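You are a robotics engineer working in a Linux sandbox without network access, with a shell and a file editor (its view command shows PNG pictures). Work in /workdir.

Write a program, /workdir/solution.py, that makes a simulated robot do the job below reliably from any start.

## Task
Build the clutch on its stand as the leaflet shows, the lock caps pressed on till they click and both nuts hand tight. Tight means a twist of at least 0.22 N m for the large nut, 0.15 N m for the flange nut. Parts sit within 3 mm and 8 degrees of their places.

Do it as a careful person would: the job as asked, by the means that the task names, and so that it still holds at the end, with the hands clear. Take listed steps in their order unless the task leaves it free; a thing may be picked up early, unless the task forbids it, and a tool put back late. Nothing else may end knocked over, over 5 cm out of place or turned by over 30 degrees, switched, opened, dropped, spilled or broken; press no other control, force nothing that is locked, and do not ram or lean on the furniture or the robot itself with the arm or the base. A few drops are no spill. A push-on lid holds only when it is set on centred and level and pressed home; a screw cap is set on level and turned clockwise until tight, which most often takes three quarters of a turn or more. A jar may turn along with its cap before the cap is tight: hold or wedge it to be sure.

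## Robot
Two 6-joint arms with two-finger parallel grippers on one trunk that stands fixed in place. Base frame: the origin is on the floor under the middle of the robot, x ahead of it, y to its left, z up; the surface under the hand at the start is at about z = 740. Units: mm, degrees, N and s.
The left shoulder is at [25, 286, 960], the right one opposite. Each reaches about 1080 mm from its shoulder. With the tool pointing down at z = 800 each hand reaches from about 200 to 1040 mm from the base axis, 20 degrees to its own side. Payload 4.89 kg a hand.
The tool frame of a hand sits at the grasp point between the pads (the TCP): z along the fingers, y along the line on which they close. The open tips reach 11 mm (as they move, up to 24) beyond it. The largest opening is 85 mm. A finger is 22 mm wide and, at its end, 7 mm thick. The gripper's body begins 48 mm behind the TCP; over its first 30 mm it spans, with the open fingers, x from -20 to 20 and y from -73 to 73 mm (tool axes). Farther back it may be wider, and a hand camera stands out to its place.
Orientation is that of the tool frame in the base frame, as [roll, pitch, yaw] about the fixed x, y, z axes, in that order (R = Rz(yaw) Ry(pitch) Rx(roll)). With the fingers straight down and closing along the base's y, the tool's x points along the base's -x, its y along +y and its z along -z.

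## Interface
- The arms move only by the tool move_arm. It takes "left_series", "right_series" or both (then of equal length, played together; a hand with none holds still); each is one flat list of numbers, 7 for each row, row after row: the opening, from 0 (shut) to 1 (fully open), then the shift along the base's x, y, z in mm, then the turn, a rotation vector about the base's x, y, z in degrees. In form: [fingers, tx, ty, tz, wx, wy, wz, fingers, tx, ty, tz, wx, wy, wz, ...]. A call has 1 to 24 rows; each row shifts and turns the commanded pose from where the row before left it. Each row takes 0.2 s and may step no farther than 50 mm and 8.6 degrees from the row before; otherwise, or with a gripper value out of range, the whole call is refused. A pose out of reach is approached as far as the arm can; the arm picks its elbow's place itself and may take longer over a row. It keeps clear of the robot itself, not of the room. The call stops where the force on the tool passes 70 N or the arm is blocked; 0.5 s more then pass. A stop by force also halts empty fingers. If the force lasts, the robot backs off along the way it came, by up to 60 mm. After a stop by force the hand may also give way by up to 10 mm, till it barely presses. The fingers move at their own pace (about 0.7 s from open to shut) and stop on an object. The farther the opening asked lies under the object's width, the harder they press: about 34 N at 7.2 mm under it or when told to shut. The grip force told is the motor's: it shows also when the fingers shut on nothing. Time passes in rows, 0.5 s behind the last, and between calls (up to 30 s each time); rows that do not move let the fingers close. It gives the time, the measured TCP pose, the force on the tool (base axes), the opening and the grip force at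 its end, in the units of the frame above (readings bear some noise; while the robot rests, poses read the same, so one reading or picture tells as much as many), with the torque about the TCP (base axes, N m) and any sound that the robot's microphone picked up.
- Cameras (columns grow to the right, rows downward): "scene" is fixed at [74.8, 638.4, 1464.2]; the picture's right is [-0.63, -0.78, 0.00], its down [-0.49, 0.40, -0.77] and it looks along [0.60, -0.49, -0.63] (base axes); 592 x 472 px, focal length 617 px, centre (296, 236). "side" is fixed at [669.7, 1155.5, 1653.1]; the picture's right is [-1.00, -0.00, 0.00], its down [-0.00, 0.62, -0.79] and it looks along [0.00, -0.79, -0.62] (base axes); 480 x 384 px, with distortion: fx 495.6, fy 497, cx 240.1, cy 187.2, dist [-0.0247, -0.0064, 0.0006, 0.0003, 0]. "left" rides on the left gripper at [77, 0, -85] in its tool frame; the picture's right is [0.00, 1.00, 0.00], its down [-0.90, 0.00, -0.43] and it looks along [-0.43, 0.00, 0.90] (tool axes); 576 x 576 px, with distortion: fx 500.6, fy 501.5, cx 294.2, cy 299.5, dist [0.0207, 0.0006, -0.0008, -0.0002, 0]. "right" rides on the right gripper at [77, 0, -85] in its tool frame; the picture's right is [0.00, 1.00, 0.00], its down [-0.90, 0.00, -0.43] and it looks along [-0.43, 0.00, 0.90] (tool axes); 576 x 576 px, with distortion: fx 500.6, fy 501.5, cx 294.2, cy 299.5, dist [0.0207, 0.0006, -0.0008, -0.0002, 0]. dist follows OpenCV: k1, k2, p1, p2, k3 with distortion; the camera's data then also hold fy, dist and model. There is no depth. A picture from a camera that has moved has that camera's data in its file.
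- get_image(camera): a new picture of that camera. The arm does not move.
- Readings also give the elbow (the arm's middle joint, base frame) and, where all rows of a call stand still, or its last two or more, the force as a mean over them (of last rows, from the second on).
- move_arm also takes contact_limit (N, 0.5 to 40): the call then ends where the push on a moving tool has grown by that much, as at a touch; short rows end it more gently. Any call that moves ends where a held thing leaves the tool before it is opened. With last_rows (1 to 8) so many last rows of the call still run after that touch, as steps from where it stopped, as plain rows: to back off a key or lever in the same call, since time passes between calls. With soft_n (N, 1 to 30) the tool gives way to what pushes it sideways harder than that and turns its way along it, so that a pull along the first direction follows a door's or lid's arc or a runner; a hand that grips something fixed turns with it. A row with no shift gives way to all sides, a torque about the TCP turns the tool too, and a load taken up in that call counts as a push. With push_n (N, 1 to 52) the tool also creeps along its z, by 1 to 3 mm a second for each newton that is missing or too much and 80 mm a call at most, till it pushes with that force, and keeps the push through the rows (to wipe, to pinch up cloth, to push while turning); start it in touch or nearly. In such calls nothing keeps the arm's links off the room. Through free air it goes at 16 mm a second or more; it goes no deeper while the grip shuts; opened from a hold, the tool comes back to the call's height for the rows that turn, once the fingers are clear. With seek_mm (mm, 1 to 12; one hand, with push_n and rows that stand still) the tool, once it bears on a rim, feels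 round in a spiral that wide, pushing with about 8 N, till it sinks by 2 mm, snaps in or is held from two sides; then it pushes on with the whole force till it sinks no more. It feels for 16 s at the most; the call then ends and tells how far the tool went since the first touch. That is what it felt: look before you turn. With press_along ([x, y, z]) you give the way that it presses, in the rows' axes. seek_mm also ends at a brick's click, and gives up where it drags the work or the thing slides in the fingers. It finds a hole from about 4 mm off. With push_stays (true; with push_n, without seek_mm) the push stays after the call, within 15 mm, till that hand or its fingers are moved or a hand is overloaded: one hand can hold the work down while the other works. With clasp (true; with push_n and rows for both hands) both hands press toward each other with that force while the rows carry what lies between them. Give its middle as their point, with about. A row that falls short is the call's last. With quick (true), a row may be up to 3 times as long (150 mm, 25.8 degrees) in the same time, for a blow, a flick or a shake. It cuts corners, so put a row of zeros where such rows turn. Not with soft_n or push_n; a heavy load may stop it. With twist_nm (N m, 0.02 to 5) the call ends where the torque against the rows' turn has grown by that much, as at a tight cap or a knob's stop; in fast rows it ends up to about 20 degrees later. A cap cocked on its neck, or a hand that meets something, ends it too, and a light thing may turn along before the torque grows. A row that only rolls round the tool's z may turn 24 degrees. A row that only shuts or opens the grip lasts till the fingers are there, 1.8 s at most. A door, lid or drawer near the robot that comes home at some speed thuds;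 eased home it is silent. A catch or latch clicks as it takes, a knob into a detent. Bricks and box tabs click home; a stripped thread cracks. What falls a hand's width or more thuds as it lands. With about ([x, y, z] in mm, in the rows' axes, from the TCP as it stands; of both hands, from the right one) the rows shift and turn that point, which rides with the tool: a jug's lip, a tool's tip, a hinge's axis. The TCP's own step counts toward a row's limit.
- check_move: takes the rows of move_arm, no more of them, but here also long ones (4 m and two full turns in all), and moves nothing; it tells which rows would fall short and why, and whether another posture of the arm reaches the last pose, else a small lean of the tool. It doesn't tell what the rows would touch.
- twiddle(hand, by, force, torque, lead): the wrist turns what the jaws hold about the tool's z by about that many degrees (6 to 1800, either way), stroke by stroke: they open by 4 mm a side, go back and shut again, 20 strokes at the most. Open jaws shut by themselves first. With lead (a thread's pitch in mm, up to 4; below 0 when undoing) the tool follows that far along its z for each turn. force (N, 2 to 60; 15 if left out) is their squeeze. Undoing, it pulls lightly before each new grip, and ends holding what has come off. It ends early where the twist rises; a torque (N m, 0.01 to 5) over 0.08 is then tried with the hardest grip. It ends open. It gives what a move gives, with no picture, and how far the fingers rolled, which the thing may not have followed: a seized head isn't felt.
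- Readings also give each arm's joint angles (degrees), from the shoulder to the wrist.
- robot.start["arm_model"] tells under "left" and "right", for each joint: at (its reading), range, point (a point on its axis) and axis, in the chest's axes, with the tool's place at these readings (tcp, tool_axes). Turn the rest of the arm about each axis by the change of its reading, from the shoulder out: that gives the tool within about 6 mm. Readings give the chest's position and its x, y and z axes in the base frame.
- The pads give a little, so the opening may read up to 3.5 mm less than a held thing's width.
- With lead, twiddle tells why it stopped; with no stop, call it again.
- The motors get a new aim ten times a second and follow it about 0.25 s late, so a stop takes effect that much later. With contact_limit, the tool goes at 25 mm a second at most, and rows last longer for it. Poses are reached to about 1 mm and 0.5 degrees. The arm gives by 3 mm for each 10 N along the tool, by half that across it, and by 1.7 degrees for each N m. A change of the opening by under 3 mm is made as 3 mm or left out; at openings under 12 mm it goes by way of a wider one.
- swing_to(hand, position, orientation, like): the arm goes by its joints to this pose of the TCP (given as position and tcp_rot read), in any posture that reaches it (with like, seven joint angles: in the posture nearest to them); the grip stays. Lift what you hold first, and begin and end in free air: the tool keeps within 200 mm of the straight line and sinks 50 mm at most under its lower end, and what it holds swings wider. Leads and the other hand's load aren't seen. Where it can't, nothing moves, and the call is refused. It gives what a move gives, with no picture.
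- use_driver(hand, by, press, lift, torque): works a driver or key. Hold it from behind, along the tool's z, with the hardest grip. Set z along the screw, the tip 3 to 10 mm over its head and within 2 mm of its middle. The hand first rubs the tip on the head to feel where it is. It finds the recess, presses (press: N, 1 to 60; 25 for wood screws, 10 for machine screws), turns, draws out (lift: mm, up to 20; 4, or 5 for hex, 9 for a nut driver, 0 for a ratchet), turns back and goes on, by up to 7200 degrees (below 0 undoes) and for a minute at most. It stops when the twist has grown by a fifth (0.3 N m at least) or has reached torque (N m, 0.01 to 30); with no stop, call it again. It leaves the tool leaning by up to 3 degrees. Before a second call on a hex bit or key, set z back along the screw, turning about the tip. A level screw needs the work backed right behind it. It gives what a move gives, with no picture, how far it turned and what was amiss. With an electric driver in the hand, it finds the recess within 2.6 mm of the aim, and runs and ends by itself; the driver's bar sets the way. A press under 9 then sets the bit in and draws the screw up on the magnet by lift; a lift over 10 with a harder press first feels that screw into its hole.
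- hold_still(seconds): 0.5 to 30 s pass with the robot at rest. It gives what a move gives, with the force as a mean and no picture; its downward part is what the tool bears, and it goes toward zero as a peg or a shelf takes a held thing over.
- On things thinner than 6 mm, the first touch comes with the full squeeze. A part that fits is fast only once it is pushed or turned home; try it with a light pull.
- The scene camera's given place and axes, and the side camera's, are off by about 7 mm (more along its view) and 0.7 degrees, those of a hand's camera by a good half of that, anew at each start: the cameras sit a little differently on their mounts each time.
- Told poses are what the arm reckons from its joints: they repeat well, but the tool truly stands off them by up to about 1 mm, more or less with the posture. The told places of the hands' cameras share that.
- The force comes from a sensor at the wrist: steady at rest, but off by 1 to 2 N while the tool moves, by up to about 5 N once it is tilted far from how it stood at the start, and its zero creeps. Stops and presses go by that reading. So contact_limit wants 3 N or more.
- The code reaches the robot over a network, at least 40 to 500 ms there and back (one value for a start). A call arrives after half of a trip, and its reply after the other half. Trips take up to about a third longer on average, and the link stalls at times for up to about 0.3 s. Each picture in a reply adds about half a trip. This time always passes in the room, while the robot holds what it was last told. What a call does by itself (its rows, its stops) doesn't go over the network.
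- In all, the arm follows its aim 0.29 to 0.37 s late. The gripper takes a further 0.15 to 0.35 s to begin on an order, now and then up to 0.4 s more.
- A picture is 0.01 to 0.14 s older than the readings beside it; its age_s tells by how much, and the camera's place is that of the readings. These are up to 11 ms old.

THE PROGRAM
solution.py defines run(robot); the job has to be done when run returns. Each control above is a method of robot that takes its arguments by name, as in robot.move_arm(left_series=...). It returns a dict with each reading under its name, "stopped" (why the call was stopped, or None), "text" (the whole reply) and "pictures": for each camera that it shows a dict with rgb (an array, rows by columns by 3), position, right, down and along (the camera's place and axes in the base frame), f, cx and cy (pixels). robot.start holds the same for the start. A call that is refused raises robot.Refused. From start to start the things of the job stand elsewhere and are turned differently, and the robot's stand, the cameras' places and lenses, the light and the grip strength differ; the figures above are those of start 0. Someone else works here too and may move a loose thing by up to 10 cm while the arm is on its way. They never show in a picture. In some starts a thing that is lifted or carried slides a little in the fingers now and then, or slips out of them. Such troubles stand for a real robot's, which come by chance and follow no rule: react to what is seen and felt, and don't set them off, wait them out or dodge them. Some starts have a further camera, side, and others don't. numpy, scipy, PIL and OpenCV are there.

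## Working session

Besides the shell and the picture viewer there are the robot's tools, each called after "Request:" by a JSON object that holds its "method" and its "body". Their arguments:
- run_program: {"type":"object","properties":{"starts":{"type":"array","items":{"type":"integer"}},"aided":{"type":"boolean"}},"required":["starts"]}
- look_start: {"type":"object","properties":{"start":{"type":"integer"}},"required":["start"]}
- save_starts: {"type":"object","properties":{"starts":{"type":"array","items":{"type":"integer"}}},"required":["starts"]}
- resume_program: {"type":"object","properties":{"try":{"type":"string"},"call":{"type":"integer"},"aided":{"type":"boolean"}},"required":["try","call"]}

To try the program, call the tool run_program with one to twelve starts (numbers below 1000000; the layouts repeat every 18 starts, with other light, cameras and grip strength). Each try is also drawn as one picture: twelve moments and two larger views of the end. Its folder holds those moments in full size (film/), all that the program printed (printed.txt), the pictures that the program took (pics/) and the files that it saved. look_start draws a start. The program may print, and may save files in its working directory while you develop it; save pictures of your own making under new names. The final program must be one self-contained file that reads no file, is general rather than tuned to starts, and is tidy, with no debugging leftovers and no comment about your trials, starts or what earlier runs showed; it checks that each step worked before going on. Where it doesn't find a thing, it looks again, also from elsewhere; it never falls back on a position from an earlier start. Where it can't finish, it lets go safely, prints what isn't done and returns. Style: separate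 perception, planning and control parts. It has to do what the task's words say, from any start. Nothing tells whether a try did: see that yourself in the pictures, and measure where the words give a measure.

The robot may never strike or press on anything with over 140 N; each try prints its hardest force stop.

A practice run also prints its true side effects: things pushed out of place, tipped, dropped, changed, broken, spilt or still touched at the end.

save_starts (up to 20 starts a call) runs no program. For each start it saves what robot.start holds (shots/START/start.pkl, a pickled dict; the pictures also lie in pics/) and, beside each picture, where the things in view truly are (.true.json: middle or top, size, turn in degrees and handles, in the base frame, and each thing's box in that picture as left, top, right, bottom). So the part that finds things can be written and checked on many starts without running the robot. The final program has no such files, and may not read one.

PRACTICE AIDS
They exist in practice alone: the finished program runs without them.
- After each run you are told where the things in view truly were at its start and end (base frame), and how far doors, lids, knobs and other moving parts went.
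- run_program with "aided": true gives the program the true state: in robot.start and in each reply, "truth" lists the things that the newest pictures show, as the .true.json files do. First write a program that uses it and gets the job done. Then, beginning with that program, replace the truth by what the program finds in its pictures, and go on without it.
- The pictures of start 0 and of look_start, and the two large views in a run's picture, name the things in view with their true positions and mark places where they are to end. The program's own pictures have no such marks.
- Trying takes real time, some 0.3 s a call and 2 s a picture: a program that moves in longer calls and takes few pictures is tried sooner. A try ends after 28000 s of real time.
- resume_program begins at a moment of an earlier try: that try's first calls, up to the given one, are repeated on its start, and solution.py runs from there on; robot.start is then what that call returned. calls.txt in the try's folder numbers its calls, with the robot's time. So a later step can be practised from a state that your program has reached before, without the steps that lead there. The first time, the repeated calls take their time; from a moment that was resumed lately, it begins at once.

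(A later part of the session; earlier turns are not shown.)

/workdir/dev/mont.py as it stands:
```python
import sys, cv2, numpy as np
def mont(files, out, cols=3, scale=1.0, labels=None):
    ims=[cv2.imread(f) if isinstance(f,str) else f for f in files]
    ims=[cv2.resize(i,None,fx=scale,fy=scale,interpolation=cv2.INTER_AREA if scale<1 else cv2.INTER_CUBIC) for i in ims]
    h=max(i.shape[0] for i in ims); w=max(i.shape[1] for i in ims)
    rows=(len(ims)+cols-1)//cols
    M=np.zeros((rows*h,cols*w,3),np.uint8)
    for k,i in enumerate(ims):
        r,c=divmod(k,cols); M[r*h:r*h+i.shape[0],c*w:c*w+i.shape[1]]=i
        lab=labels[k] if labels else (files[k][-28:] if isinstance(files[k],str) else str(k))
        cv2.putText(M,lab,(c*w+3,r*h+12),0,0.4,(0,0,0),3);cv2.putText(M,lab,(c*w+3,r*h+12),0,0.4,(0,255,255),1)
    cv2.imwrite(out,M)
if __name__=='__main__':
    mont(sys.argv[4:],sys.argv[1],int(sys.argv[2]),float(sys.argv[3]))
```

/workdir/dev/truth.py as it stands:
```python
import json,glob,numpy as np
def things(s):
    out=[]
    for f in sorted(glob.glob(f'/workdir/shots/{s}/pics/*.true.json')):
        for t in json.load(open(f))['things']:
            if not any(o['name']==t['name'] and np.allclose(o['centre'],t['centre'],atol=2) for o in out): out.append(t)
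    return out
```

```bash
mkdir -p /workdir/src && cd /workdir
cat > src/00_head.py <<'E'
"""Builds the centrifugal clutch on its stand in the order of the leaflet.

Parts of this file: geometry, models of the parts, perception, planning, control, and the job.
Lengths are in mm, angles in degrees, forces in N.
"""
from dataclasses import dataclass, field
from functools import cached_property

import cv2
import numpy as np
from scipy import ndimage
from scipy.optimize import least_squares
from scipy.spatial.transform import Rotation
E
cat > src/10_geometry.py <<'E'
# ======================================================================================
# Geometry
# ======================================================================================

X, Y, Z = np.eye(3)


def length(v):
    return np.linalg.norm(v, axis=-1)


def unit(v):
    v = np.asarray(v, float)
    return v / np.maximum(length(v)[..., None], 1e-9)


def dot(a, b):
    return np.sum(a * b, axis=-1)


def turn(vector):
    """The rotation matrix of a rotation vector."""
    return cv2.Rodrigues(np.radians(np.asarray(vector, float)))[0]


def turn_vector(matrix):
    return Rotation.from_matrix(matrix).as_rotvec(degrees=True)


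def swing(a, b):
    """The shortest rotation vector that takes direction a to direction b."""
    axis = np.cross(a, b)
    return unit(axis) * np.degrees(np.arctan2(length(axis), dot(a, b)))


def polar(radius, angle, z=0.0):
    angle = np.radians(angle)
    return np.stack(np.broadcast_arrays(radius * np.cos(angle), radius * np.sin(angle), z), -1)


def bearing(v):
    return np.degrees(np.arctan2(v[1], v[0]))


def wrap(angle, period=360.0):
    return (angle + period / 2) % period - period / 2


def flat(v):
    return np.asarray(v, float) * (1, 1, 0)


class Pose:
    """A place p and an orientation R; `pose @ x` maps points or another pose."""

    def __init__(self, p=(0, 0, 0), R=None):
        self.p = np.array(p, float)
        self.R = np.eye(3) if R is None else R

    def __matmul__(self, other):
        if isinstance(other, Pose):
            return Pose(self @ other.p, self.R @ other.R)
        return np.asarray(other, float) @ self.R.T + self.p

    def inverse(self):
        return Pose(-self.p @ self.R, self.R.T)

    def local(self, points):
        return (points - self.p) @ self.R

    def moved(self, shift):
        return Pose(self.p + shift, self.R)

    def turned(self, vector, about):
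        R = turn(vector)
        return Pose(about + R @ (self.p - about), R @ self.R)

    @property
    def axis(self):
        return self.R[:, 2]

    @property
    def yaw(self):
        return bearing(turn(swing(self.axis, Z)) @ self.R[:, 0])

    @property
    def tilt(self):
        return np.degrees(np.arccos(np.clip(self.R[2, 2], -1, 1)))


def upright(p, yaw=0.0):
    return Pose(p, turn(Z * yaw))
E
cat > src/20_shapes.py <<'E'
# ======================================================================================
# Models: shapes with edges to look for and a body that hides and hinders
# ======================================================================================

class Shape:
    """A rigid body, built up of turned and extruded pieces."""

    CELL = 0.25

    def __init__(self, spacing=1.0):
        self.spacing = spacing
        self._creases = []      # point, tangent, normals of the two faces, hollow, weight
        self._tubes = []        # point on the axis, tangent, radius, weight
        self._fills = []        # functions that give the lowest and highest z over x, y
        self._bores = []
        self._skin = []

    def _angles(self, radius):
        count = int(np.clip(2 * np.pi * radius / self.spacing, 12, 120))
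        return np.arange(count) * 360 / count

    def _along(self, a, b, spacing=None):
        count = max(1, round(length(b - a) / (spacing or self.spacing)))
        return a + (b - a) * ((np.arange(count) + 0.5) / count)[:, None]

    def _crease(self, points, tangent, one, other, hollow=False, weight=1.0):
        columns = np.broadcast_arrays(points, tangent, one, other)
        self._creases.append(np.hstack([*columns, np.tile([hollow, weight], (len(points), 1))]))

    def _tube(self, points, tangent, radius, weight=1.0):
        columns = np.broadcast_arrays(points, tangent)
        self._tubes.append(np.hstack([*columns, np.tile([radius, weight], (len(points), 1))]))

    def lathe(self, profile, at=(0, 0, 0)):
        """Adds a turned piece: corners (r, z, weight of that edge), outward, up and inward."""
        at, profile = np.array(at, float), np.array(profile, float)
        corners = profile[:, :2]
        ahead = np.roll(corners, -1, 0)
        for k, (r, z, weight) in enumerate(profile):
            into, out = unit(corners[k] - corners[k - 1]), unit(ahead[k] - corners[k])
            angles = self._angles(r)
            if weight > 0:
                self._crease(at + polar(r, angles, z), polar(1, angles + 90),
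                             polar(into[1], angles, -into[0]), polar(out[1], angles, -out[0]),
                             into[0] * out[1] < into[1] * out[0], weight)
            if out[1] > 0.999 and ahead[k, 1] - z > 2.5:
                self._tube(self._along(at + Z * z, at + Z * ahead[k, 1]), Z, r)
            for ring_r, ring_z in [corners[k], *self._along(corners[k], ahead[k], 3.0)]:
                self._skin.append(at + polar(ring_r, self._angles(ring_r), ring_z))

        def fill(x, y):
            r = np.hypot(x - at[0], y - at[1])
            low, high = np.full(r.shape, np.inf), np.full(r.shape, -np.inf)
            for (r0, z0), (r1, z1) in zip(corners, ahead):
                if r0 != r1:
                    over = (r >= min(r0, r1)) & (r <= max(r0, r1))
                    z = at[2] + z0 + (r[over] - r0) * (z1 - z0) / (r1 - r0)
                    low[over], high[over] = np.minimum(low[over], z), np.maximum(high[over], z)
            return low, high

        self._fills.append(fill)
        return self

    def prism(self, outline, low, high, foot=0.5):
        """Adds a piece with upright sides over an anticlockwise outline."""
        outline = flat(outline)
        for before, a, b in zip(np.roll(outline, 1, 0), outline, np.roll(outline, -1, 0)):
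            points, tangent = self._along(a, b), unit(b - a)
            side, last_side = np.cross(tangent, Z), np.cross(unit(a - before), Z)
            self._crease(points + Z * high, tangent, side, Z)
            self._crease(points + Z * low, tangent, side, -Z, weight=foot)
            if side @ last_side < 0.7:
                self._crease(self._along(a + Z * low, a + Z * high), Z, side, last_side, weight=foot)
            for z in np.linspace(low, high, 2 + int((high - low) / 4)):
                self._skin.append(np.vstack([a, points]) + Z * z)

        def fill(x, y):
            mask = np.zeros(x.shape, np.uint8)
            cells = (outline[:, 1::-1] - (y[0, 0], x[0, 0])) / self.CELL
            cv2.fillPoly(mask, [np.round(cells).astype(np.int32)], 1)
            return np.where(mask, low, np.inf), np.where(mask, high, -np.inf)

        self._fills.append(fill)
        return self

    def bore(self, at, radius, low, high, weight=1.0, foot=0.3):
        """Drills a hole through all pieces."""
        angles = self._angles(radius)
        for z, face, share in ((high, Z, 1.0), (low, -Z, foot)):
            self._crease(flat(at) + polar(radius, angles, z), polar(1, angles + 90),
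                         polar(-1, angles), face, weight=weight * share)
        self._bores.append((at[0], at[1], radius))
        return self

    def wire(self, path, radius, weight=1.0):
        """Adds a round rod along a level path."""
        pieces = [(self._along(a, b), unit(b - a)) for a, b in zip(path[:-1], path[1:])]
        for points, tangent in pieces:
            self._tube(points, tangent, radius, weight)
            self._skin += [points + turn(tangent * a) @ Z * radius for a in range(0, 360, 30)]

        def fill(x, y):
            gap = np.full(x.shape, np.inf)
            for a, b in zip(path[:-1], path[1:]):
                tx, ty, _ = unit(b - a)
                run, off = (x - a[0]) * tx + (y - a[1]) * ty, (y - a[1]) * tx - (x - a[0]) * ty
                beside = (run > -self.CELL) & (run < length(b - a) + self.CELL)
                gap = np.where(beside, np.minimum(gap, abs(off)), gap)
            half = np.where(gap < radius, np.sqrt(np.maximum(radius ** 2 - gap ** 2, 0)), -np.inf)
            return path[0][2] - half, path[0][2] + half

        self._fills.append(fill)
        return self

    @cached_property
    def creases(self):
        rows = np.vstack(self._creases + [np.zeros((0, 14))])
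        return rows[rows[:, 13] > 0]

    @cached_property
    def tubes(self):
        return np.vstack(self._tubes + [np.zeros((0, 8))])

    @cached_property
    def skin(self):
        """Points spread over the surface."""
        return np.unique(np.round(np.vstack(self._skin), 2), axis=0)

    @cached_property
    def box(self):
        return np.array([self.skin.min(0), self.skin.max(0)])

    @cached_property
    def centre(self):
        return self.box.mean(0)

    @cached_property
    def radius(self):
        return length(self.skin - self.centre).max()

    @cached_property
    def _spans(self):
        """The lowest and highest z of the slightly shrunken body over a grid."""
        x, y = np.meshgrid(*(np.arange(a - 1, b + 1, self.CELL) for a, b in self.box.T[:2]),
                           indexing="ij")
        low, high = np.full(x.shape, np.inf, np.float32), np.full(x.shape, -np.inf, np.float32)
        for fill in self._fills:
            piece_low, piece_high = fill(x, y)
            low[:], high[:] = np.minimum(low, piece_low), np.maximum(high, piece_high)
        for at_x, at_y, radius in self._bores:
            high[np.hypot(x - at_x, y - at_y) < radius] = -np.inf
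        return ndimage.maximum_filter(low, 3) + 0.2, ndimage.minimum_filter(high, 3) - 0.2

    def contains(self, points):
        low, high = self._spans
        cells = np.round((points[..., :2] - self.box[0, :2] + 1) / self.CELL).astype(int)
        i, j = (np.clip(cells[..., k], 0, low.shape[k] - 1) for k in (0, 1))
        return (points[..., 2] > low[i, j]) & (points[..., 2] < high[i, j])

    def hides(self, points, eye):
        """Which of the points the body hides from the eye."""
        rays = unit(eye - points)
        walls = (self.box[:, None] - points) / np.where(abs(rays) < 1e-9, 1e-9, rays)
        enter, leave = np.maximum(walls.min(0).max(1), 0.4), walls.max(0).min(1)
        hidden = enter < leave
        if hidden.any():
            steps = enter[hidden, None] + (leave - enter)[hidden, None] * np.linspace(0, 1, 32) ** 1.5
            way = points[hidden, None] + rays[hidden, None] * steps[..., None]
            hidden[hidden] = self.contains(way).any(1)
        return hidden

    def edges(self, eye):
        """Points, tangents and weights of the edges that show from the eye."""
        creases, tubes = self.creases, self.tubes
        sight = unit(eye - creases[:, :3])
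        one, other = dot(sight, creases[:, 6:9]) > 0.03, dot(sight, creases[:, 9:12]) > 0.03
        creases = creases[np.where(creases[:, 12] > 0, one & other, one | other)]
        toward = eye - tubes[:, :3]
        toward -= tubes[:, 3:6] * dot(toward, tubes[:, 3:6])[:, None]
        aslant = length(toward) > tubes[:, 6] + 0.12 * length(eye - tubes[:, :3])
        tubes, toward = tubes[aslant], toward[aslant]
        sine = tubes[:, 6:7] / length(toward)[:, None]
        middle = tubes[:, :3] + unit(toward) * sine * tubes[:, 6:7]
        aside = np.cross(tubes[:, 3:6], unit(toward)) * np.sqrt(1 - sine ** 2) * tubes[:, 6:7]
        points = np.vstack([creases[:, :3], middle + aside, middle - aside])
        tangents = np.vstack([creases[:, 3:6], tubes[:, 3:6], tubes[:, 3:6]])
        weights = np.concatenate([creases[:, 13], tubes[:, 7], tubes[:, 7]])
        weights = weights * length(np.cross(tangents, unit(eye - points)))
        shown = ~self.hides(points, eye)
        return points[shown], tangents[shown], weights[shown]


@dataclass(eq=False)
class Body:
    """A shape of a named kind at a pose."""
    kind: str
    pose: Pose
    score: float = 0.0

    @property
    def shape(self):
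        return SHAPES[self.kind]

    @property
    def centre(self):
        return self.pose @ self.shape.centre

    @property
    def skin(self):
        return self.pose @ self.shape.skin

    def at(self, pose):
        return Body(self.kind, pose, self.score)
E
cat > src/22_parts.py <<'E'
# ======================================================================================
# Models: the parts of the clutch, each upright with its underside at z = 0
# ======================================================================================

THIRDS = (0, 120, 240)
PIVOT_CIRCLE, PIVOT_ANGLE = 43.5, 43.0
DAMPER_CIRCLE = 43.1
SHOE_ANGLE = 82.5
POST_CIRCLE, POST_ANGLE = 31.6, 23.45


def tube_profile(inner, outer, height):
    return [(inner, 0, 0.3), (outer, 0, 0.5), (outer, height, 1), (inner, height, 1)]


def hexagon(across_flats):
    return polar(across_flats / np.sqrt(3), np.arange(0, 360, 60))


def sector(inner, outer, first, last):
    angles = np.linspace(first, last, 1 + round((last - first) / 4))
    return np.vstack([polar(outer, angles), polar(inner, angles[::-1])])


def stand_shape():
    return Shape(2.0).lathe([
        (0, 0, 0), (75, 0, 0.3), (75, 17, 1), (71, 21, 0.5), (24, 21, 0.5), (24, 34, 1), (13.5, 34, 0.3),
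        (13.5, 46.5, 0), (12.75, 47.3, 0.5), (6, 47.3, 0.3), (6, 92.3, 0), (4.8, 93.5, 1), (0, 93.5, 0)])


def plate_shape():
    shape = Shape(1.5).lathe([(14, 0, 0.3), (54, 0, 0.5), (54, 2.7, 0), (53.7, 3, 1), (14.75, 3, 0.5), (14, 2.3, 0)])
    for third in THIRDS:
        shape.lathe([(0, 0, 0), (4.5, 0, 0.5), (4.5, 15.7, 0.5), (3, 15.7, 0), (3, 24.5, 0), (2.3, 25.2, 0.5),
                     (0, 25.2, 0)], polar(PIVOT_CIRCLE, PIVOT_ANGLE + third, 3))
        shape.lathe([(0, 0, 0), (2.5, 0, 0.5), (2.5, 11, 0.5), (2, 11.5, 0), (0, 11.5, 0)],
                    polar(DAMPER_CIRCLE, third, 3))
    return shape


def shoe_shape():
    shape = Shape(1.5).prism(sector(26, 52, -52, 52), 0, 16)
    shape.prism(sector(52, 55, -16, 50), 1, 15)
    shape.bore(polar(PIVOT_CIRCLE, PIVOT_ANGLE - SHOE_ANGLE), 4.95, 0, 16, weight=2, foot=0)
    shape.bore(polar(DAMPER_CIRCLE, 120 - SHOE_ANGLE), 6.55, 0, 16, weight=2, foot=0)
    for angle in (-POST_ANGLE, POST_ANGLE):
        shape.lathe([(0, 0, 0), (3.6, 0, 0.3), (3.6, 4.4, 0.7), (1.8, 4.4, 0), (1.8, 9, 0), (0.9, 10.2, 0),
                     (0, 10.2, 0)], polar(POST_CIRCLE, angle, 16))
    return shape


def spring_shape():
    """Lies along x, with its axis at z = 0."""
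    shape = Shape(1.0).wire(np.array([-12.5 * X, 12.5 * X]), 4.5)
    for end in (-1, 1):
        shape.wire(end * (18.8 * X + polar(3.5, np.linspace(-165, 165, 23))), 0.7)
    return shape


def ring_shape():
    shape = Shape(1.5).lathe([(37.2, 0, 0.5), (52.5, 0, 0.7), (52.5, 10, 1), (51, 10, 0.2), (51, 2, 0), (37.2, 2, 1)])
    for third in THIRDS:
        shape.bore(polar(PIVOT_CIRCLE, third), 3.75, 0, 2, weight=2, foot=0.7)
    return shape


def drum_shape():
    shape = Shape(2.0).lathe([(6.45, 31, 0), (57, 31, 0), (57, 0, 0), (59, 0, 0.5), (59, 34, 1), (13, 34, 0.2),
                              (13, 44.5, 2), (6.45, 44.5, 2)])
    for angle in range(0, 360, 60):
        shape.bore(polar(34, angle), 6.8, 31, 34, weight=0.7, foot=0)
    return shape


def flange_nut_shape():
    shape = Shape().lathe([(0, 0, 0), (12, 0, 0.5), (12, 2, 0.7), (0, 2, 0)])
    return shape.prism(hexagon(19), 2, 13, foot=0.2).bore((0, 0, 0), 6.4, 0, 13)


def finger_shape():
    """Its tip is at z = 0, its pad at y = 0; a margin is included."""
    shape = Shape(8.0)
    for half, thick, low, high in ((12, 8, -6, 1), (12, 15, -38, -4), (20, 36, -80, -36)):
        shape.prism(np.array([(-half, -0.3, 0), (half, -0.3, 0), (half, thick, 0), (-half, thick, 0)]), low, high)
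    return shape


SHAPES = {
    "stand": stand_shape(),
    "plate": plate_shape(),
    "large nut": Shape(1.5).prism(hexagon(39), 0, 10).bore((0, 0, 0), 14.4, 0, 10),
    "damper": Shape().lathe(tube_profile(2.9, 6, 12)),
    "shoe": shoe_shape(),
    "spring": spring_shape(),
    "ring": ring_shape(),
    "cap": Shape().lathe([(3.3, 0, 1), (6, 0, 0.5), (6, 9, 1), (0, 9, 0), (0, 7.5, 0), (3.3, 7.5, 0)]),
    "spacer": Shape().lathe(tube_profile(6.3, 10, 14)),
    "drum": drum_shape(),
    "washer": Shape().lathe(tube_profile(6.3, 13, 3)),
    "flange nut": flange_nut_shape(),
    "finger": finger_shape(),
}


def tip_reach(width):
    """How far the finger tips reach beyond the TCP at an opening."""
    return np.sqrt(57.5 ** 2 - (width / 2 - 5.7) ** 2) - 33.0


def finger_bodies(tool, width):
    return [Body("finger", tool @ upright((0, 0, 0), yaw) @ Pose((0, width / 2, tip_reach(width))))
            for yaw in (0, 180)]
E
cat > src/30_vision.py <<'E'
# ======================================================================================
# Perception: pictures, and the fit of a shape's edges to them
# ======================================================================================

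class View:
    """A picture with its camera's lens and pose; `mount` corrects the pose that was told."""

    def __init__(self, picture, told, mount, fingers=()):
        self.rgb = np.asarray(picture["rgb"], np.uint8)
        self.focal = np.array([picture["f"], picture.get("fy", picture["f"])], float)
        self.middle = np.array([picture["cx"], picture["cy"]], float)
        self.distortion = np.array(picture.get("dist", np.zeros(5)), float)
        self.told, self.pose, self.fingers = told, told @ mount, list(fingers)

    def project(self, points):
        local = self.pose.local(points)
        x, y = (np.clip(local[..., k] / np.maximum(local[..., 2], 1.0), -2, 2) for k in (0, 1))
        k1, k2, p1, p2, _ = self.distortion
        r2 = x * x + y * y
        gain = 1 + k1 * r2 + k2 * r2 * r2 + 2 * p1 * y + 2 * p2 * x
        return np.stack([x * gain + p2 * r2, y * gain + p1 * r2], -1) * self.focal + self.middle

    def rays(self, pixels):
        ideal = (np.asarray(pixels, float) - self.middle) / self.focal
        xy = cv2.undistortPoints(ideal.reshape(-1, 1, 2), np.eye(3), self.distortion).reshape(ideal.shape)
        return unit(np.concatenate([xy, np.ones_like(xy[..., :1])], -1) @ self.pose.R.T)

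    def on_level(self, pixels, z):
        rays = self.rays(pixels)
        return self.pose.p + rays * (z - self.pose.p[2]) / np.minimum(rays[..., 2:], -0.05)

    def scale(self, point):
        """Pixels for each mm at a point."""
        return self.focal[0] / max(self.pose.local(point)[2], 1.0)

    def shows(self, points, others=(), border=4):
        """Which of the points lie in the picture, hidden neither by the fingers nor by the others."""
        pixels = self.project(points)
        shown = np.all((pixels > border) & (pixels < np.array(self.rgb.shape[1::-1]) - 1 - border), -1)
        for body in [*self.fingers, *others]:
            shown &= ~body.shape.hides(body.pose.local(points), body.pose.local(self.pose.p))
        return shown

    @cached_property
    def slopes(self):
        smooth = cv2.GaussianBlur(self.rgb.astype(np.float32), (0, 0), 0.7)
        return cv2.Scharr(smooth, -1, 1, 0) / 32, cv2.Scharr(smooth, -1, 0, 1) / 32

    @cached_property
    def grain(self):
        """The slope that an edge must have to stand out."""
        gx, gy = self.slopes
        return 1.5 + 1.5 * float(np.median(np.sqrt(dot(gx, gx) + dot(gy, gy))[::4, ::4]))

    @cached_property
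    def directions(self):
        """For each pixel the doubled angle of its slope, as a complex number that is 1 long on an edge."""
        gx, gy = self.slopes
        xx, yy, xy = dot(gx, gx), dot(gy, gy), dot(gx, gy)
        return ((xx - yy + 2j * xy) / (xx + yy + self.grain ** 2)).astype(np.complex64)


def sample(image, pixels, mode=cv2.INTER_LINEAR):
    pixels = pixels.astype(np.float32)
    return cv2.remap(image, pixels[..., 0], pixels[..., 1], mode, borderMode=cv2.BORDER_REPLICATE)


class Outline:
    """The edges of a body that should show in a view."""

    def __init__(self, view, body, others=()):
        points, tangents, weights = body.shape.edges(body.pose.local(view.pose.p))
        shown = view.shows(body.pose @ points, others)
        self.view, self.whole = view, weights.sum()
        self.points, self.tangents, self.weights = points[shown], tangents[shown], weights[shown]

    def drawn(self, pose):
        """Pixels of the edge points, and the normals of the edges there."""
        pixels = self.view.project(pose @ self.points)
        ahead = self.view.project(pose @ (self.points + 0.1 * self.tangents)) - pixels
        return pixels, unit(ahead[:, ::-1] * (1, -1))

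    def match(self, pose, reach):
        """For each edge point the offset in pixels to the likeliest edge in the picture, and its clarity."""
        pixels, normals = self.drawn(pose)
        steps = np.arange(-np.ceil(reach) - 0.5, np.ceil(reach) + 0.6, 0.5)
        line = pixels[:, None] + normals[:, None] * steps[:, None]
        gx, gy = (sample(slope, line, cv2.INTER_CUBIC) for slope in self.view.slopes)
        nx, ny = normals[:, 0, None, None], normals[:, 1, None, None]
        across, along = length(gx * nx + gy * ny), length(gx * ny - gy * nx)
        clarity = (across ** 2 / (across ** 2 + 3 * along ** 2 + self.view.grain ** 2))[:, 1:-1]
        before, here, after = across[:, :-2], across[:, 1:-1], across[:, 2:]
        clarity = clarity * ((here >= before) & (here > after))
        best = np.argmax(clarity * here ** 0.3 * np.exp(-0.7 * (steps[1:-1] / reach) ** 2), 1)
        before, here, after, clarity = (a[np.arange(len(best)), best] for a in (before, here, after, clarity))
        offsets = steps[1 + best] + np.clip(0.25 * (after - before) / np.maximum(2 * here - before - after, 1e-6),
                                            -0.25, 0.25)
        return pixels + normals * offsets[:, None], offsets, clarity

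    def planes(self, pose, reach):
        """Normals of the planes through the camera and the matched edges, in pixels for each mm, with weights."""
        found, _, clarity = self.match(pose, reach)
        normals = unit(np.cross(self.tangents @ pose.R.T, self.view.rays(found)))
        gains = self.view.focal[0] / length(pose @ self.points - self.view.pose.p)
        return normals * gains[:, None], self.weights * clarity ** 2

    def support(self, pose):
        """The weight of the edges that the picture bears out."""
        _, offsets, clarity = self.match(pose, 2.0)
        slack = 0.6 + 0.2 * self.view.scale(pose @ self.points[0])
        return self.weights @ (clarity * np.exp(-0.5 * (offsets / slack) ** 2))


def outlines_of(body, views, others=()):
    outlines = [Outline(view, body, others) for view in views]
    return [o for o in outlines if len(o.points) >= 8 and o.weights.sum() > 0.12 * o.whole]


def score_of(body, views, others=()):
    """From 0 to 1: how much of what should show of the body does show."""
    outlines = outlines_of(body, views, others)
    return sum(o.support(body.pose) for o in outlines) / (3.0 + sum(o.weights.sum() for o in outlines))


@dataclass
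class Belief:
    """A pose with its spread along and about three axes, from which a fit may depart at a cost."""
    pose: Pose
    shift: tuple = (30, 30, 30)
    twist: tuple = (30, 30, 30)
    axes: np.ndarray = field(default_factory=lambda: np.eye(3))

    def rows(self, pose, centre):
        gain = np.kron(np.eye(2), self.axes.T) / np.array([*self.shift, *self.twist], float)[:, None]
        return gain, gain @ np.r_[pose @ centre - self.pose @ centre, turn_vector(pose.R @ self.pose.R.T)]


def fit(body, views, others=(), belief=None, reaches=(6, 4, 2.5, 1.5)):
    """Moves the body till its edges lie on those in the views."""
    pose, centre = body.pose, body.shape.centre
    belief = belief or Belief(pose)
    for reach in reaches:
        outlines = outlines_of(body.at(pose), views, others)
        if not outlines:
            return Body(body.kind, pose, 0.0)
        normals, weights = (np.concatenate(a) for a in zip(*(o.planes(pose, reach) for o in outlines)))
        points = np.vstack([o.points for o in outlines])
        eyes = np.vstack([np.tile(o.view.pose.p, (len(o.points), 1)) for o in outlines])
        for softness in (0.8, 0.5, 0.35, 0.35):
            placed, pivot = pose @ points, pose @ centre
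            misses = dot(normals, placed - eyes)
            slopes = np.hstack([normals, np.radians(np.cross(placed - pivot, normals))])
            weighted = slopes.T * (0.5 * weights / (1 + (misses / (softness * reach)) ** 2))
            gain, departure = belief.rows(pose, centre)
            step = -np.linalg.solve(weighted @ slopes + gain.T @ gain, weighted @ misses + gain.T @ departure)
            pose = pose.turned(step[3:], pivot).moved(step[:3])
    return Body(body.kind, pose, score_of(body.at(pose), views, others))


def slide(body, view, span, others=()):
    """Shifts the body on its level, by up to span, to where its edges agree best with one view."""
    outline = Outline(view, body, others)
    if len(outline.points) < 8:
        return Body(body.kind, body.pose, 0.0)
    pixels, normals = outline.drawn(body.pose)
    thin = slice(None, None, 1 + len(pixels) // 250)
    pixels, normals, weights = np.round(pixels[thin]).astype(int), normals[thin], outline.weights[thin]
    reach = int(np.ceil(span * view.scale(body.centre)))
    field_ = np.pad(view.directions, reach)
    total = np.zeros((2 * reach + 1,) * 2, np.complex64)
    for (u, v), factor in zip(pixels, (weights * (normals[:, 0] - 1j * normals[:, 1]) ** 2).astype(np.complex64)):
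        total += factor * field_[v:v + 2 * reach + 1, u:u + 2 * reach + 1]
    v, u = np.unravel_index(np.argmax(total.real), total.shape)
    goal = view.on_level(view.project(body.centre) + (u - reach, v - reach), body.centre[2])
    return Body(body.kind, body.pose.moved(goal - body.centre), total.real[v, u] / (3.0 + weights.sum()))


def calibrate(views, stand):
    """Finds the correction of a hand camera's pose, and the stand's place, from views of the stand."""
    matches = []
    for view in views:
        near = slide(stand, view, 14)
        alone = fit(near, [view], belief=Belief(near.pose, (8, 8, 8), (1, 1, 1)), reaches=(12, 8, 5, 3, 2, 1.5))
        if alone.score > 0.3:
            outline = Outline(view, alone)
            normals, weights = outline.planes(alone.pose, 1.5)
            matches.append((view.told, outline.points, normals @ view.pose.R * np.sqrt(weights)[:, None]))
    if len(matches) < 4:
        return None

    def misses(x):
        mount = Pose(x[:3], turn(x[3:6]))
        rows = [dot(normals, (told @ mount).local(points + x[6:])) for told, points, normals in matches]
        return np.concatenate(rows + [x[:3] / 8, x[3:6]])

    x = np.r_[np.zeros(6), stand.pose.p]
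    x = least_squares(misses, x).x
    x = least_squares(misses, x, loss="soft_l1", f_scale=0.5).x
    return Pose(x[:3], turn(x[3:6])), Body("stand", Pose(x[6:]))
E
cat > dev/build.py <<'E'
import glob,sys,os
def text(upto='99'):
    return '\n\n'.join(open(f).read().rstrip('\n')+'\n' for f in sorted(glob.glob('/workdir/src/*.py')) if os.path.basename(f)[:2]<=upto)
if __name__=='__main__':
    t=text()
    for f in sys.argv[1:]: t+='\n\n'+open(f).read()
    open('/workdir/solution.py','w').write(t); compile(t,'solution.py','exec'); print(len(t.splitlines()),'lines')
E
cat > dev/lib.py <<'E'
import sys,pickle,time,glob,os
sys.path.insert(0,'/workdir/dev')
import build
_t=build.text(); open('/tmp/lib_all.py','w').write(_t); exec(compile(_t,'/tmp/lib_all.py','exec'))
from mont import mont
from truth import things
np.set_printoptions(precision=2,suppress=True,linewidth=200)
exec(open('/workdir/dev/draw.py').read())
def old_view(e,mount=Pose()):
    p=e['pic'];r=e['read'];s=e['side']
    C=Rotation.from_matrix(np.stack([p['right'],p['down'],p['along']],1)).as_matrix()
    tool=Pose(r[s+'_position'],Rotation.from_euler('xyz',r[s+'_tcp_rot'],degrees=True).as_matrix())
    v=View(p,Pose(p['position'],C),mount,finger_bodies(tool,r[s+'_grip_width']));v.tool=tool;v.e=e
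    return v
KIND={'clutch stand':'stand','drive plate':'plate','clutch drum':'drum','retaining ring':'ring','brass spacer':'spacer','thick washer':'washer','clutch shoe':'shoe','rubber damper':'damper','clutch spring':'spring','large nut':'large nut','flange nut':'flange nut'}
E
cat > dev/draw.py <<'E'
def overlay(view,bodies,size=420,others=(),margin=1.25,dots=True,half=None):
    b=bodies[0]; c=view.project(b.centre); h=half or max(12,b.shape.radius*view.scale(b.centre)*margin); k=size/(2*h)
    M=np.array([[k,0,size/2-k*c[0]],[0,k,size/2-k*c[1]]])
    im=cv2.warpAffine(view.rgb[:,:,::-1],M,(size,size),flags=cv2.INTER_CUBIC)
    if dots:
      for b in bodies:
        o=Outline(view,b,[x for x in others if x is not b])
        if len(o.points)==0: continue
        px,_=o.drawn(b.pose);_,off,cl=o.match(b.pose,2.0)
        for q,d,c_ in zip(px@M[:,:2].T+M[:,2],off,cl):
            cv2.circle(im,(int(q[0]*8),int(q[1]*8)),8,(0,255,0) if abs(d)<1 and c_>.4 else (255,0,255),-1,cv2.LINE_AA,3)
    return im
def whole(view,bodies):
    im=view.rgb[:,:,::-1].copy()
    for b in bodies:
        o=Outline(view,b)
        if len(o.points)==0: continue
        for q in o.drawn(b.pose)[0]: im[int(round(q[1])),int(round(q[0]))]=(255,0,255)
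        c=view.project(b.centre);cv2.putText(im,'%s %.2f'%(b.kind,b.score),(int(c[0])+8,int(c[1])-8),0,.4,(255,255,255))
    return im
def say(b): return '%s c(%.2f %.2f %.2f) yaw %.1f tilt %.1f s %.2f'%(b.kind,*b.centre,b.pose.yaw,b.pose.tilt,b.score)
E
cat > dev/c0.py <<'E'
from lib import *
L=pickle.load(open('/workdir/data/close0.pkl','rb'))
MT={s:Pose(x[:3],turn(x[3:])) for s,x in pickle.load(open('/workdir/dev/mount0.pkl','rb')).items()}
def views(n,side=None): return [old_view(e,MT[e['side']]) for e in L if e['name']==n and side in (None,e['side'])]
E
cat > /tmp/t1.py <<'E'
import sys;sys.path.insert(0,'/workdir/dev')
from c0 import *
for s in ('left','right'):
    vs=[old_view(e) for e in L if e['name']=='stand' and e['side']==s]
    t=time.time();m,st=calibrate(vs,Body('stand',Pose((690,2,740))));print(s,m.p,turn_vector(m.R),st.pose.p,'|',MT[s].p,turn_vector(MT[s].R),time.time()-t)
for t in things(0): print(t['name'],t['centre'],t['yaw'],t['tilt'])
for n in ['flange','cap','damper','spring2']: print(n,[e['aim'] for e in L if e['name']==n][0] if 'aim' in L[0] else L[0].keys())
E
python3 /tmp/t1.py
```

```text
left [ 2.98  0.67 -4.02] [-0.12  0.63 -0.06] [688.23  -1.25 740.24] | [ 3.    0.35 -3.93] [-0.15  0.59 -0.1 ] 1.1510517597198486
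right [-1.69  0.02 -6.66] [-0.03 -0.45  0.49] [687.51  -1.69 740.18] | [-1.95 -0.11 -6.41] [ 0.   -0.38  0.22] 1.0064876079559326
clutch stand [687.0, -1.0, 787.0] -152.0 0
drive plate [782.0, 248.0, 777.0] -90.0 0
clutch drum [807.0, 406.0, 771.0] -166.0 0
retaining ring [641.0, 469.0, 753.0] 105.0 9
brass spacer [653.0, 130.0, 747.0] 169.0 0
thick washer [600.0, 280.0, 761.0] -90.0 0
clutch shoe [865.0, -162.0, 760.0] 56.0 13
rubber damper [581.0, -130.0, 746.0] 93.0 0
clutch spring [580.0, -351.0, 753.0] 173.0 0
clutch shoe [610.0, -263.0, 762.0] -126.0 0
rubber damper [717.0, -233.0, 755.0] -18.0 0
clutch spring [869.0, -277.0, 747.0] 29.0 12
clutch shoe [801.0, -409.0, 762.0] 53.0 0
rubber damper [711.0, -435.0, 746.0] 107.0 0
clutch spring [655.0, -131.0, 744.0] -164.0 60
large nut [686.0, 354.0, 754.0] -57.0 0
flange dict_keys(['side', 'name', 'yaw', 'tilt', 'pic', 'read', 'cp', 'cR'])
cap dict_keys(['side', 'name', 'yaw', 'tilt', 'pic', 'read', 'cp', 'cR'])
damper dict_keys(['side', 'name', 'yaw', 'tilt', 'pic', 'read', 'cp', 'cR'])
spring2 dict_keys(['side', 'name', 'yaw', 'tilt', 'pic', 'read', 'cp', 'cR'])
```

```bash
cd /workdir && cat > /tmp/t2.py <<'E'
import sys;sys.path.insert(0,'/workdir/dev')
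from c0 import *
G={'stand':('stand',(687,-1,787),[0]),'plate':('plate',(782,248,777),range(0,120,8)),'drum':('drum',(807,406,771),range(0,60,10)),'ring':('ring',(641,469,753),range(0,120,8)),
'spacer':('spacer',(653,130,747),[0]),'washer':('washer',(600,280,761.5),[0]),'nut':('large nut',(686,354,754),range(0,60,10)),'flange':('flange nut',(617,225,755.5),range(0,60,10)),
'shoe':('shoe',(610,-263,762),range(0,360,10)),'spring':('spring',(580,-351,753.5),[173]),'damper':('damper',(663,-236,755),[0]),'cap':('cap',(656,-404,753.5),[0])}
ims=[];out={}
for n,(k,c,yaws) in G.items():
    vs=views(n,'left' if n=='stand' else None);t=time.time()
    c=[slide(Body(k,upright(c,y)@Pose(-SHAPES[k].centre)),vs[0],15) for y in yaws];c.sort(key=lambda b:-b.score);t1=time.time()
    b=max((fit(b,vs,reaches=(12,8,6,4,2.5,1.5,1.5)) for b in c[:2]),key=lambda b:b.score);print(say(b),'%.2f %.2f'%(t1-t,time.time()-t1),[(v.e['yaw'],v.e['tilt']) for v in vs] if n=='cap' else '')
    out[n]=(k,b.pose.p,b.pose.R);ims.append(overlay(vs[0],[b],480,margin=1.05))
pickle.dump(out,open('/workdir/data/fit0.pkl','wb'))
mont(ims,'/workdir/view/a.png',4,1,list(G))
E
python3 /tmp/t2.py
```

```text
stand c(688.22 -1.27 786.55) yaw 12.6 tilt 0.0 s 0.78 0.19 0.56 
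plate c(782.96 248.30 776.83) yaw -0.0 tilt 0.0 s 0.74 0.20 1.04 
drum c(807.36 406.30 770.49) yaw 14.0 tilt 1.5 s 0.58 0.15 0.74 
ring c(641.86 468.97 752.61) yaw -2.3 tilt 8.5 s 0.73 0.18 0.94 
spacer c(653.67 130.40 746.57) yaw -9.1 tilt 0.8 s 0.78 0.07 0.31 
washer c(601.01 280.19 760.79) yaw 9.2 tilt 0.7 s 0.79 0.07 0.33 
large nut c(686.93 354.27 753.61) yaw 33.1 tilt 0.2 s 0.79 0.10 0.54 
flange nut c(618.97 227.16 755.16) yaw -2.7 tilt 0.6 s 0.72 0.09 0.61 
shoe c(609.93 -263.30 762.79) yaw -126.2 tilt 0.2 s 0.77 0.34 0.76 
spring c(580.17 -351.26 753.19) yaw 172.5 tilt 1.3 s 0.63 0.07 0.28 
damper c(663.30 -236.56 753.83) yaw -5.4 tilt 0.3 s 0.77 0.06 0.28 
cap c(659.21 -403.63 752.18) yaw -14.7 tilt 0.4 s 0.53 0.06 0.24 [(0, 0), (0, -25.5), (0, 25), (-90, 0), (-140, 0), (90, 0), (140, 0)]
```

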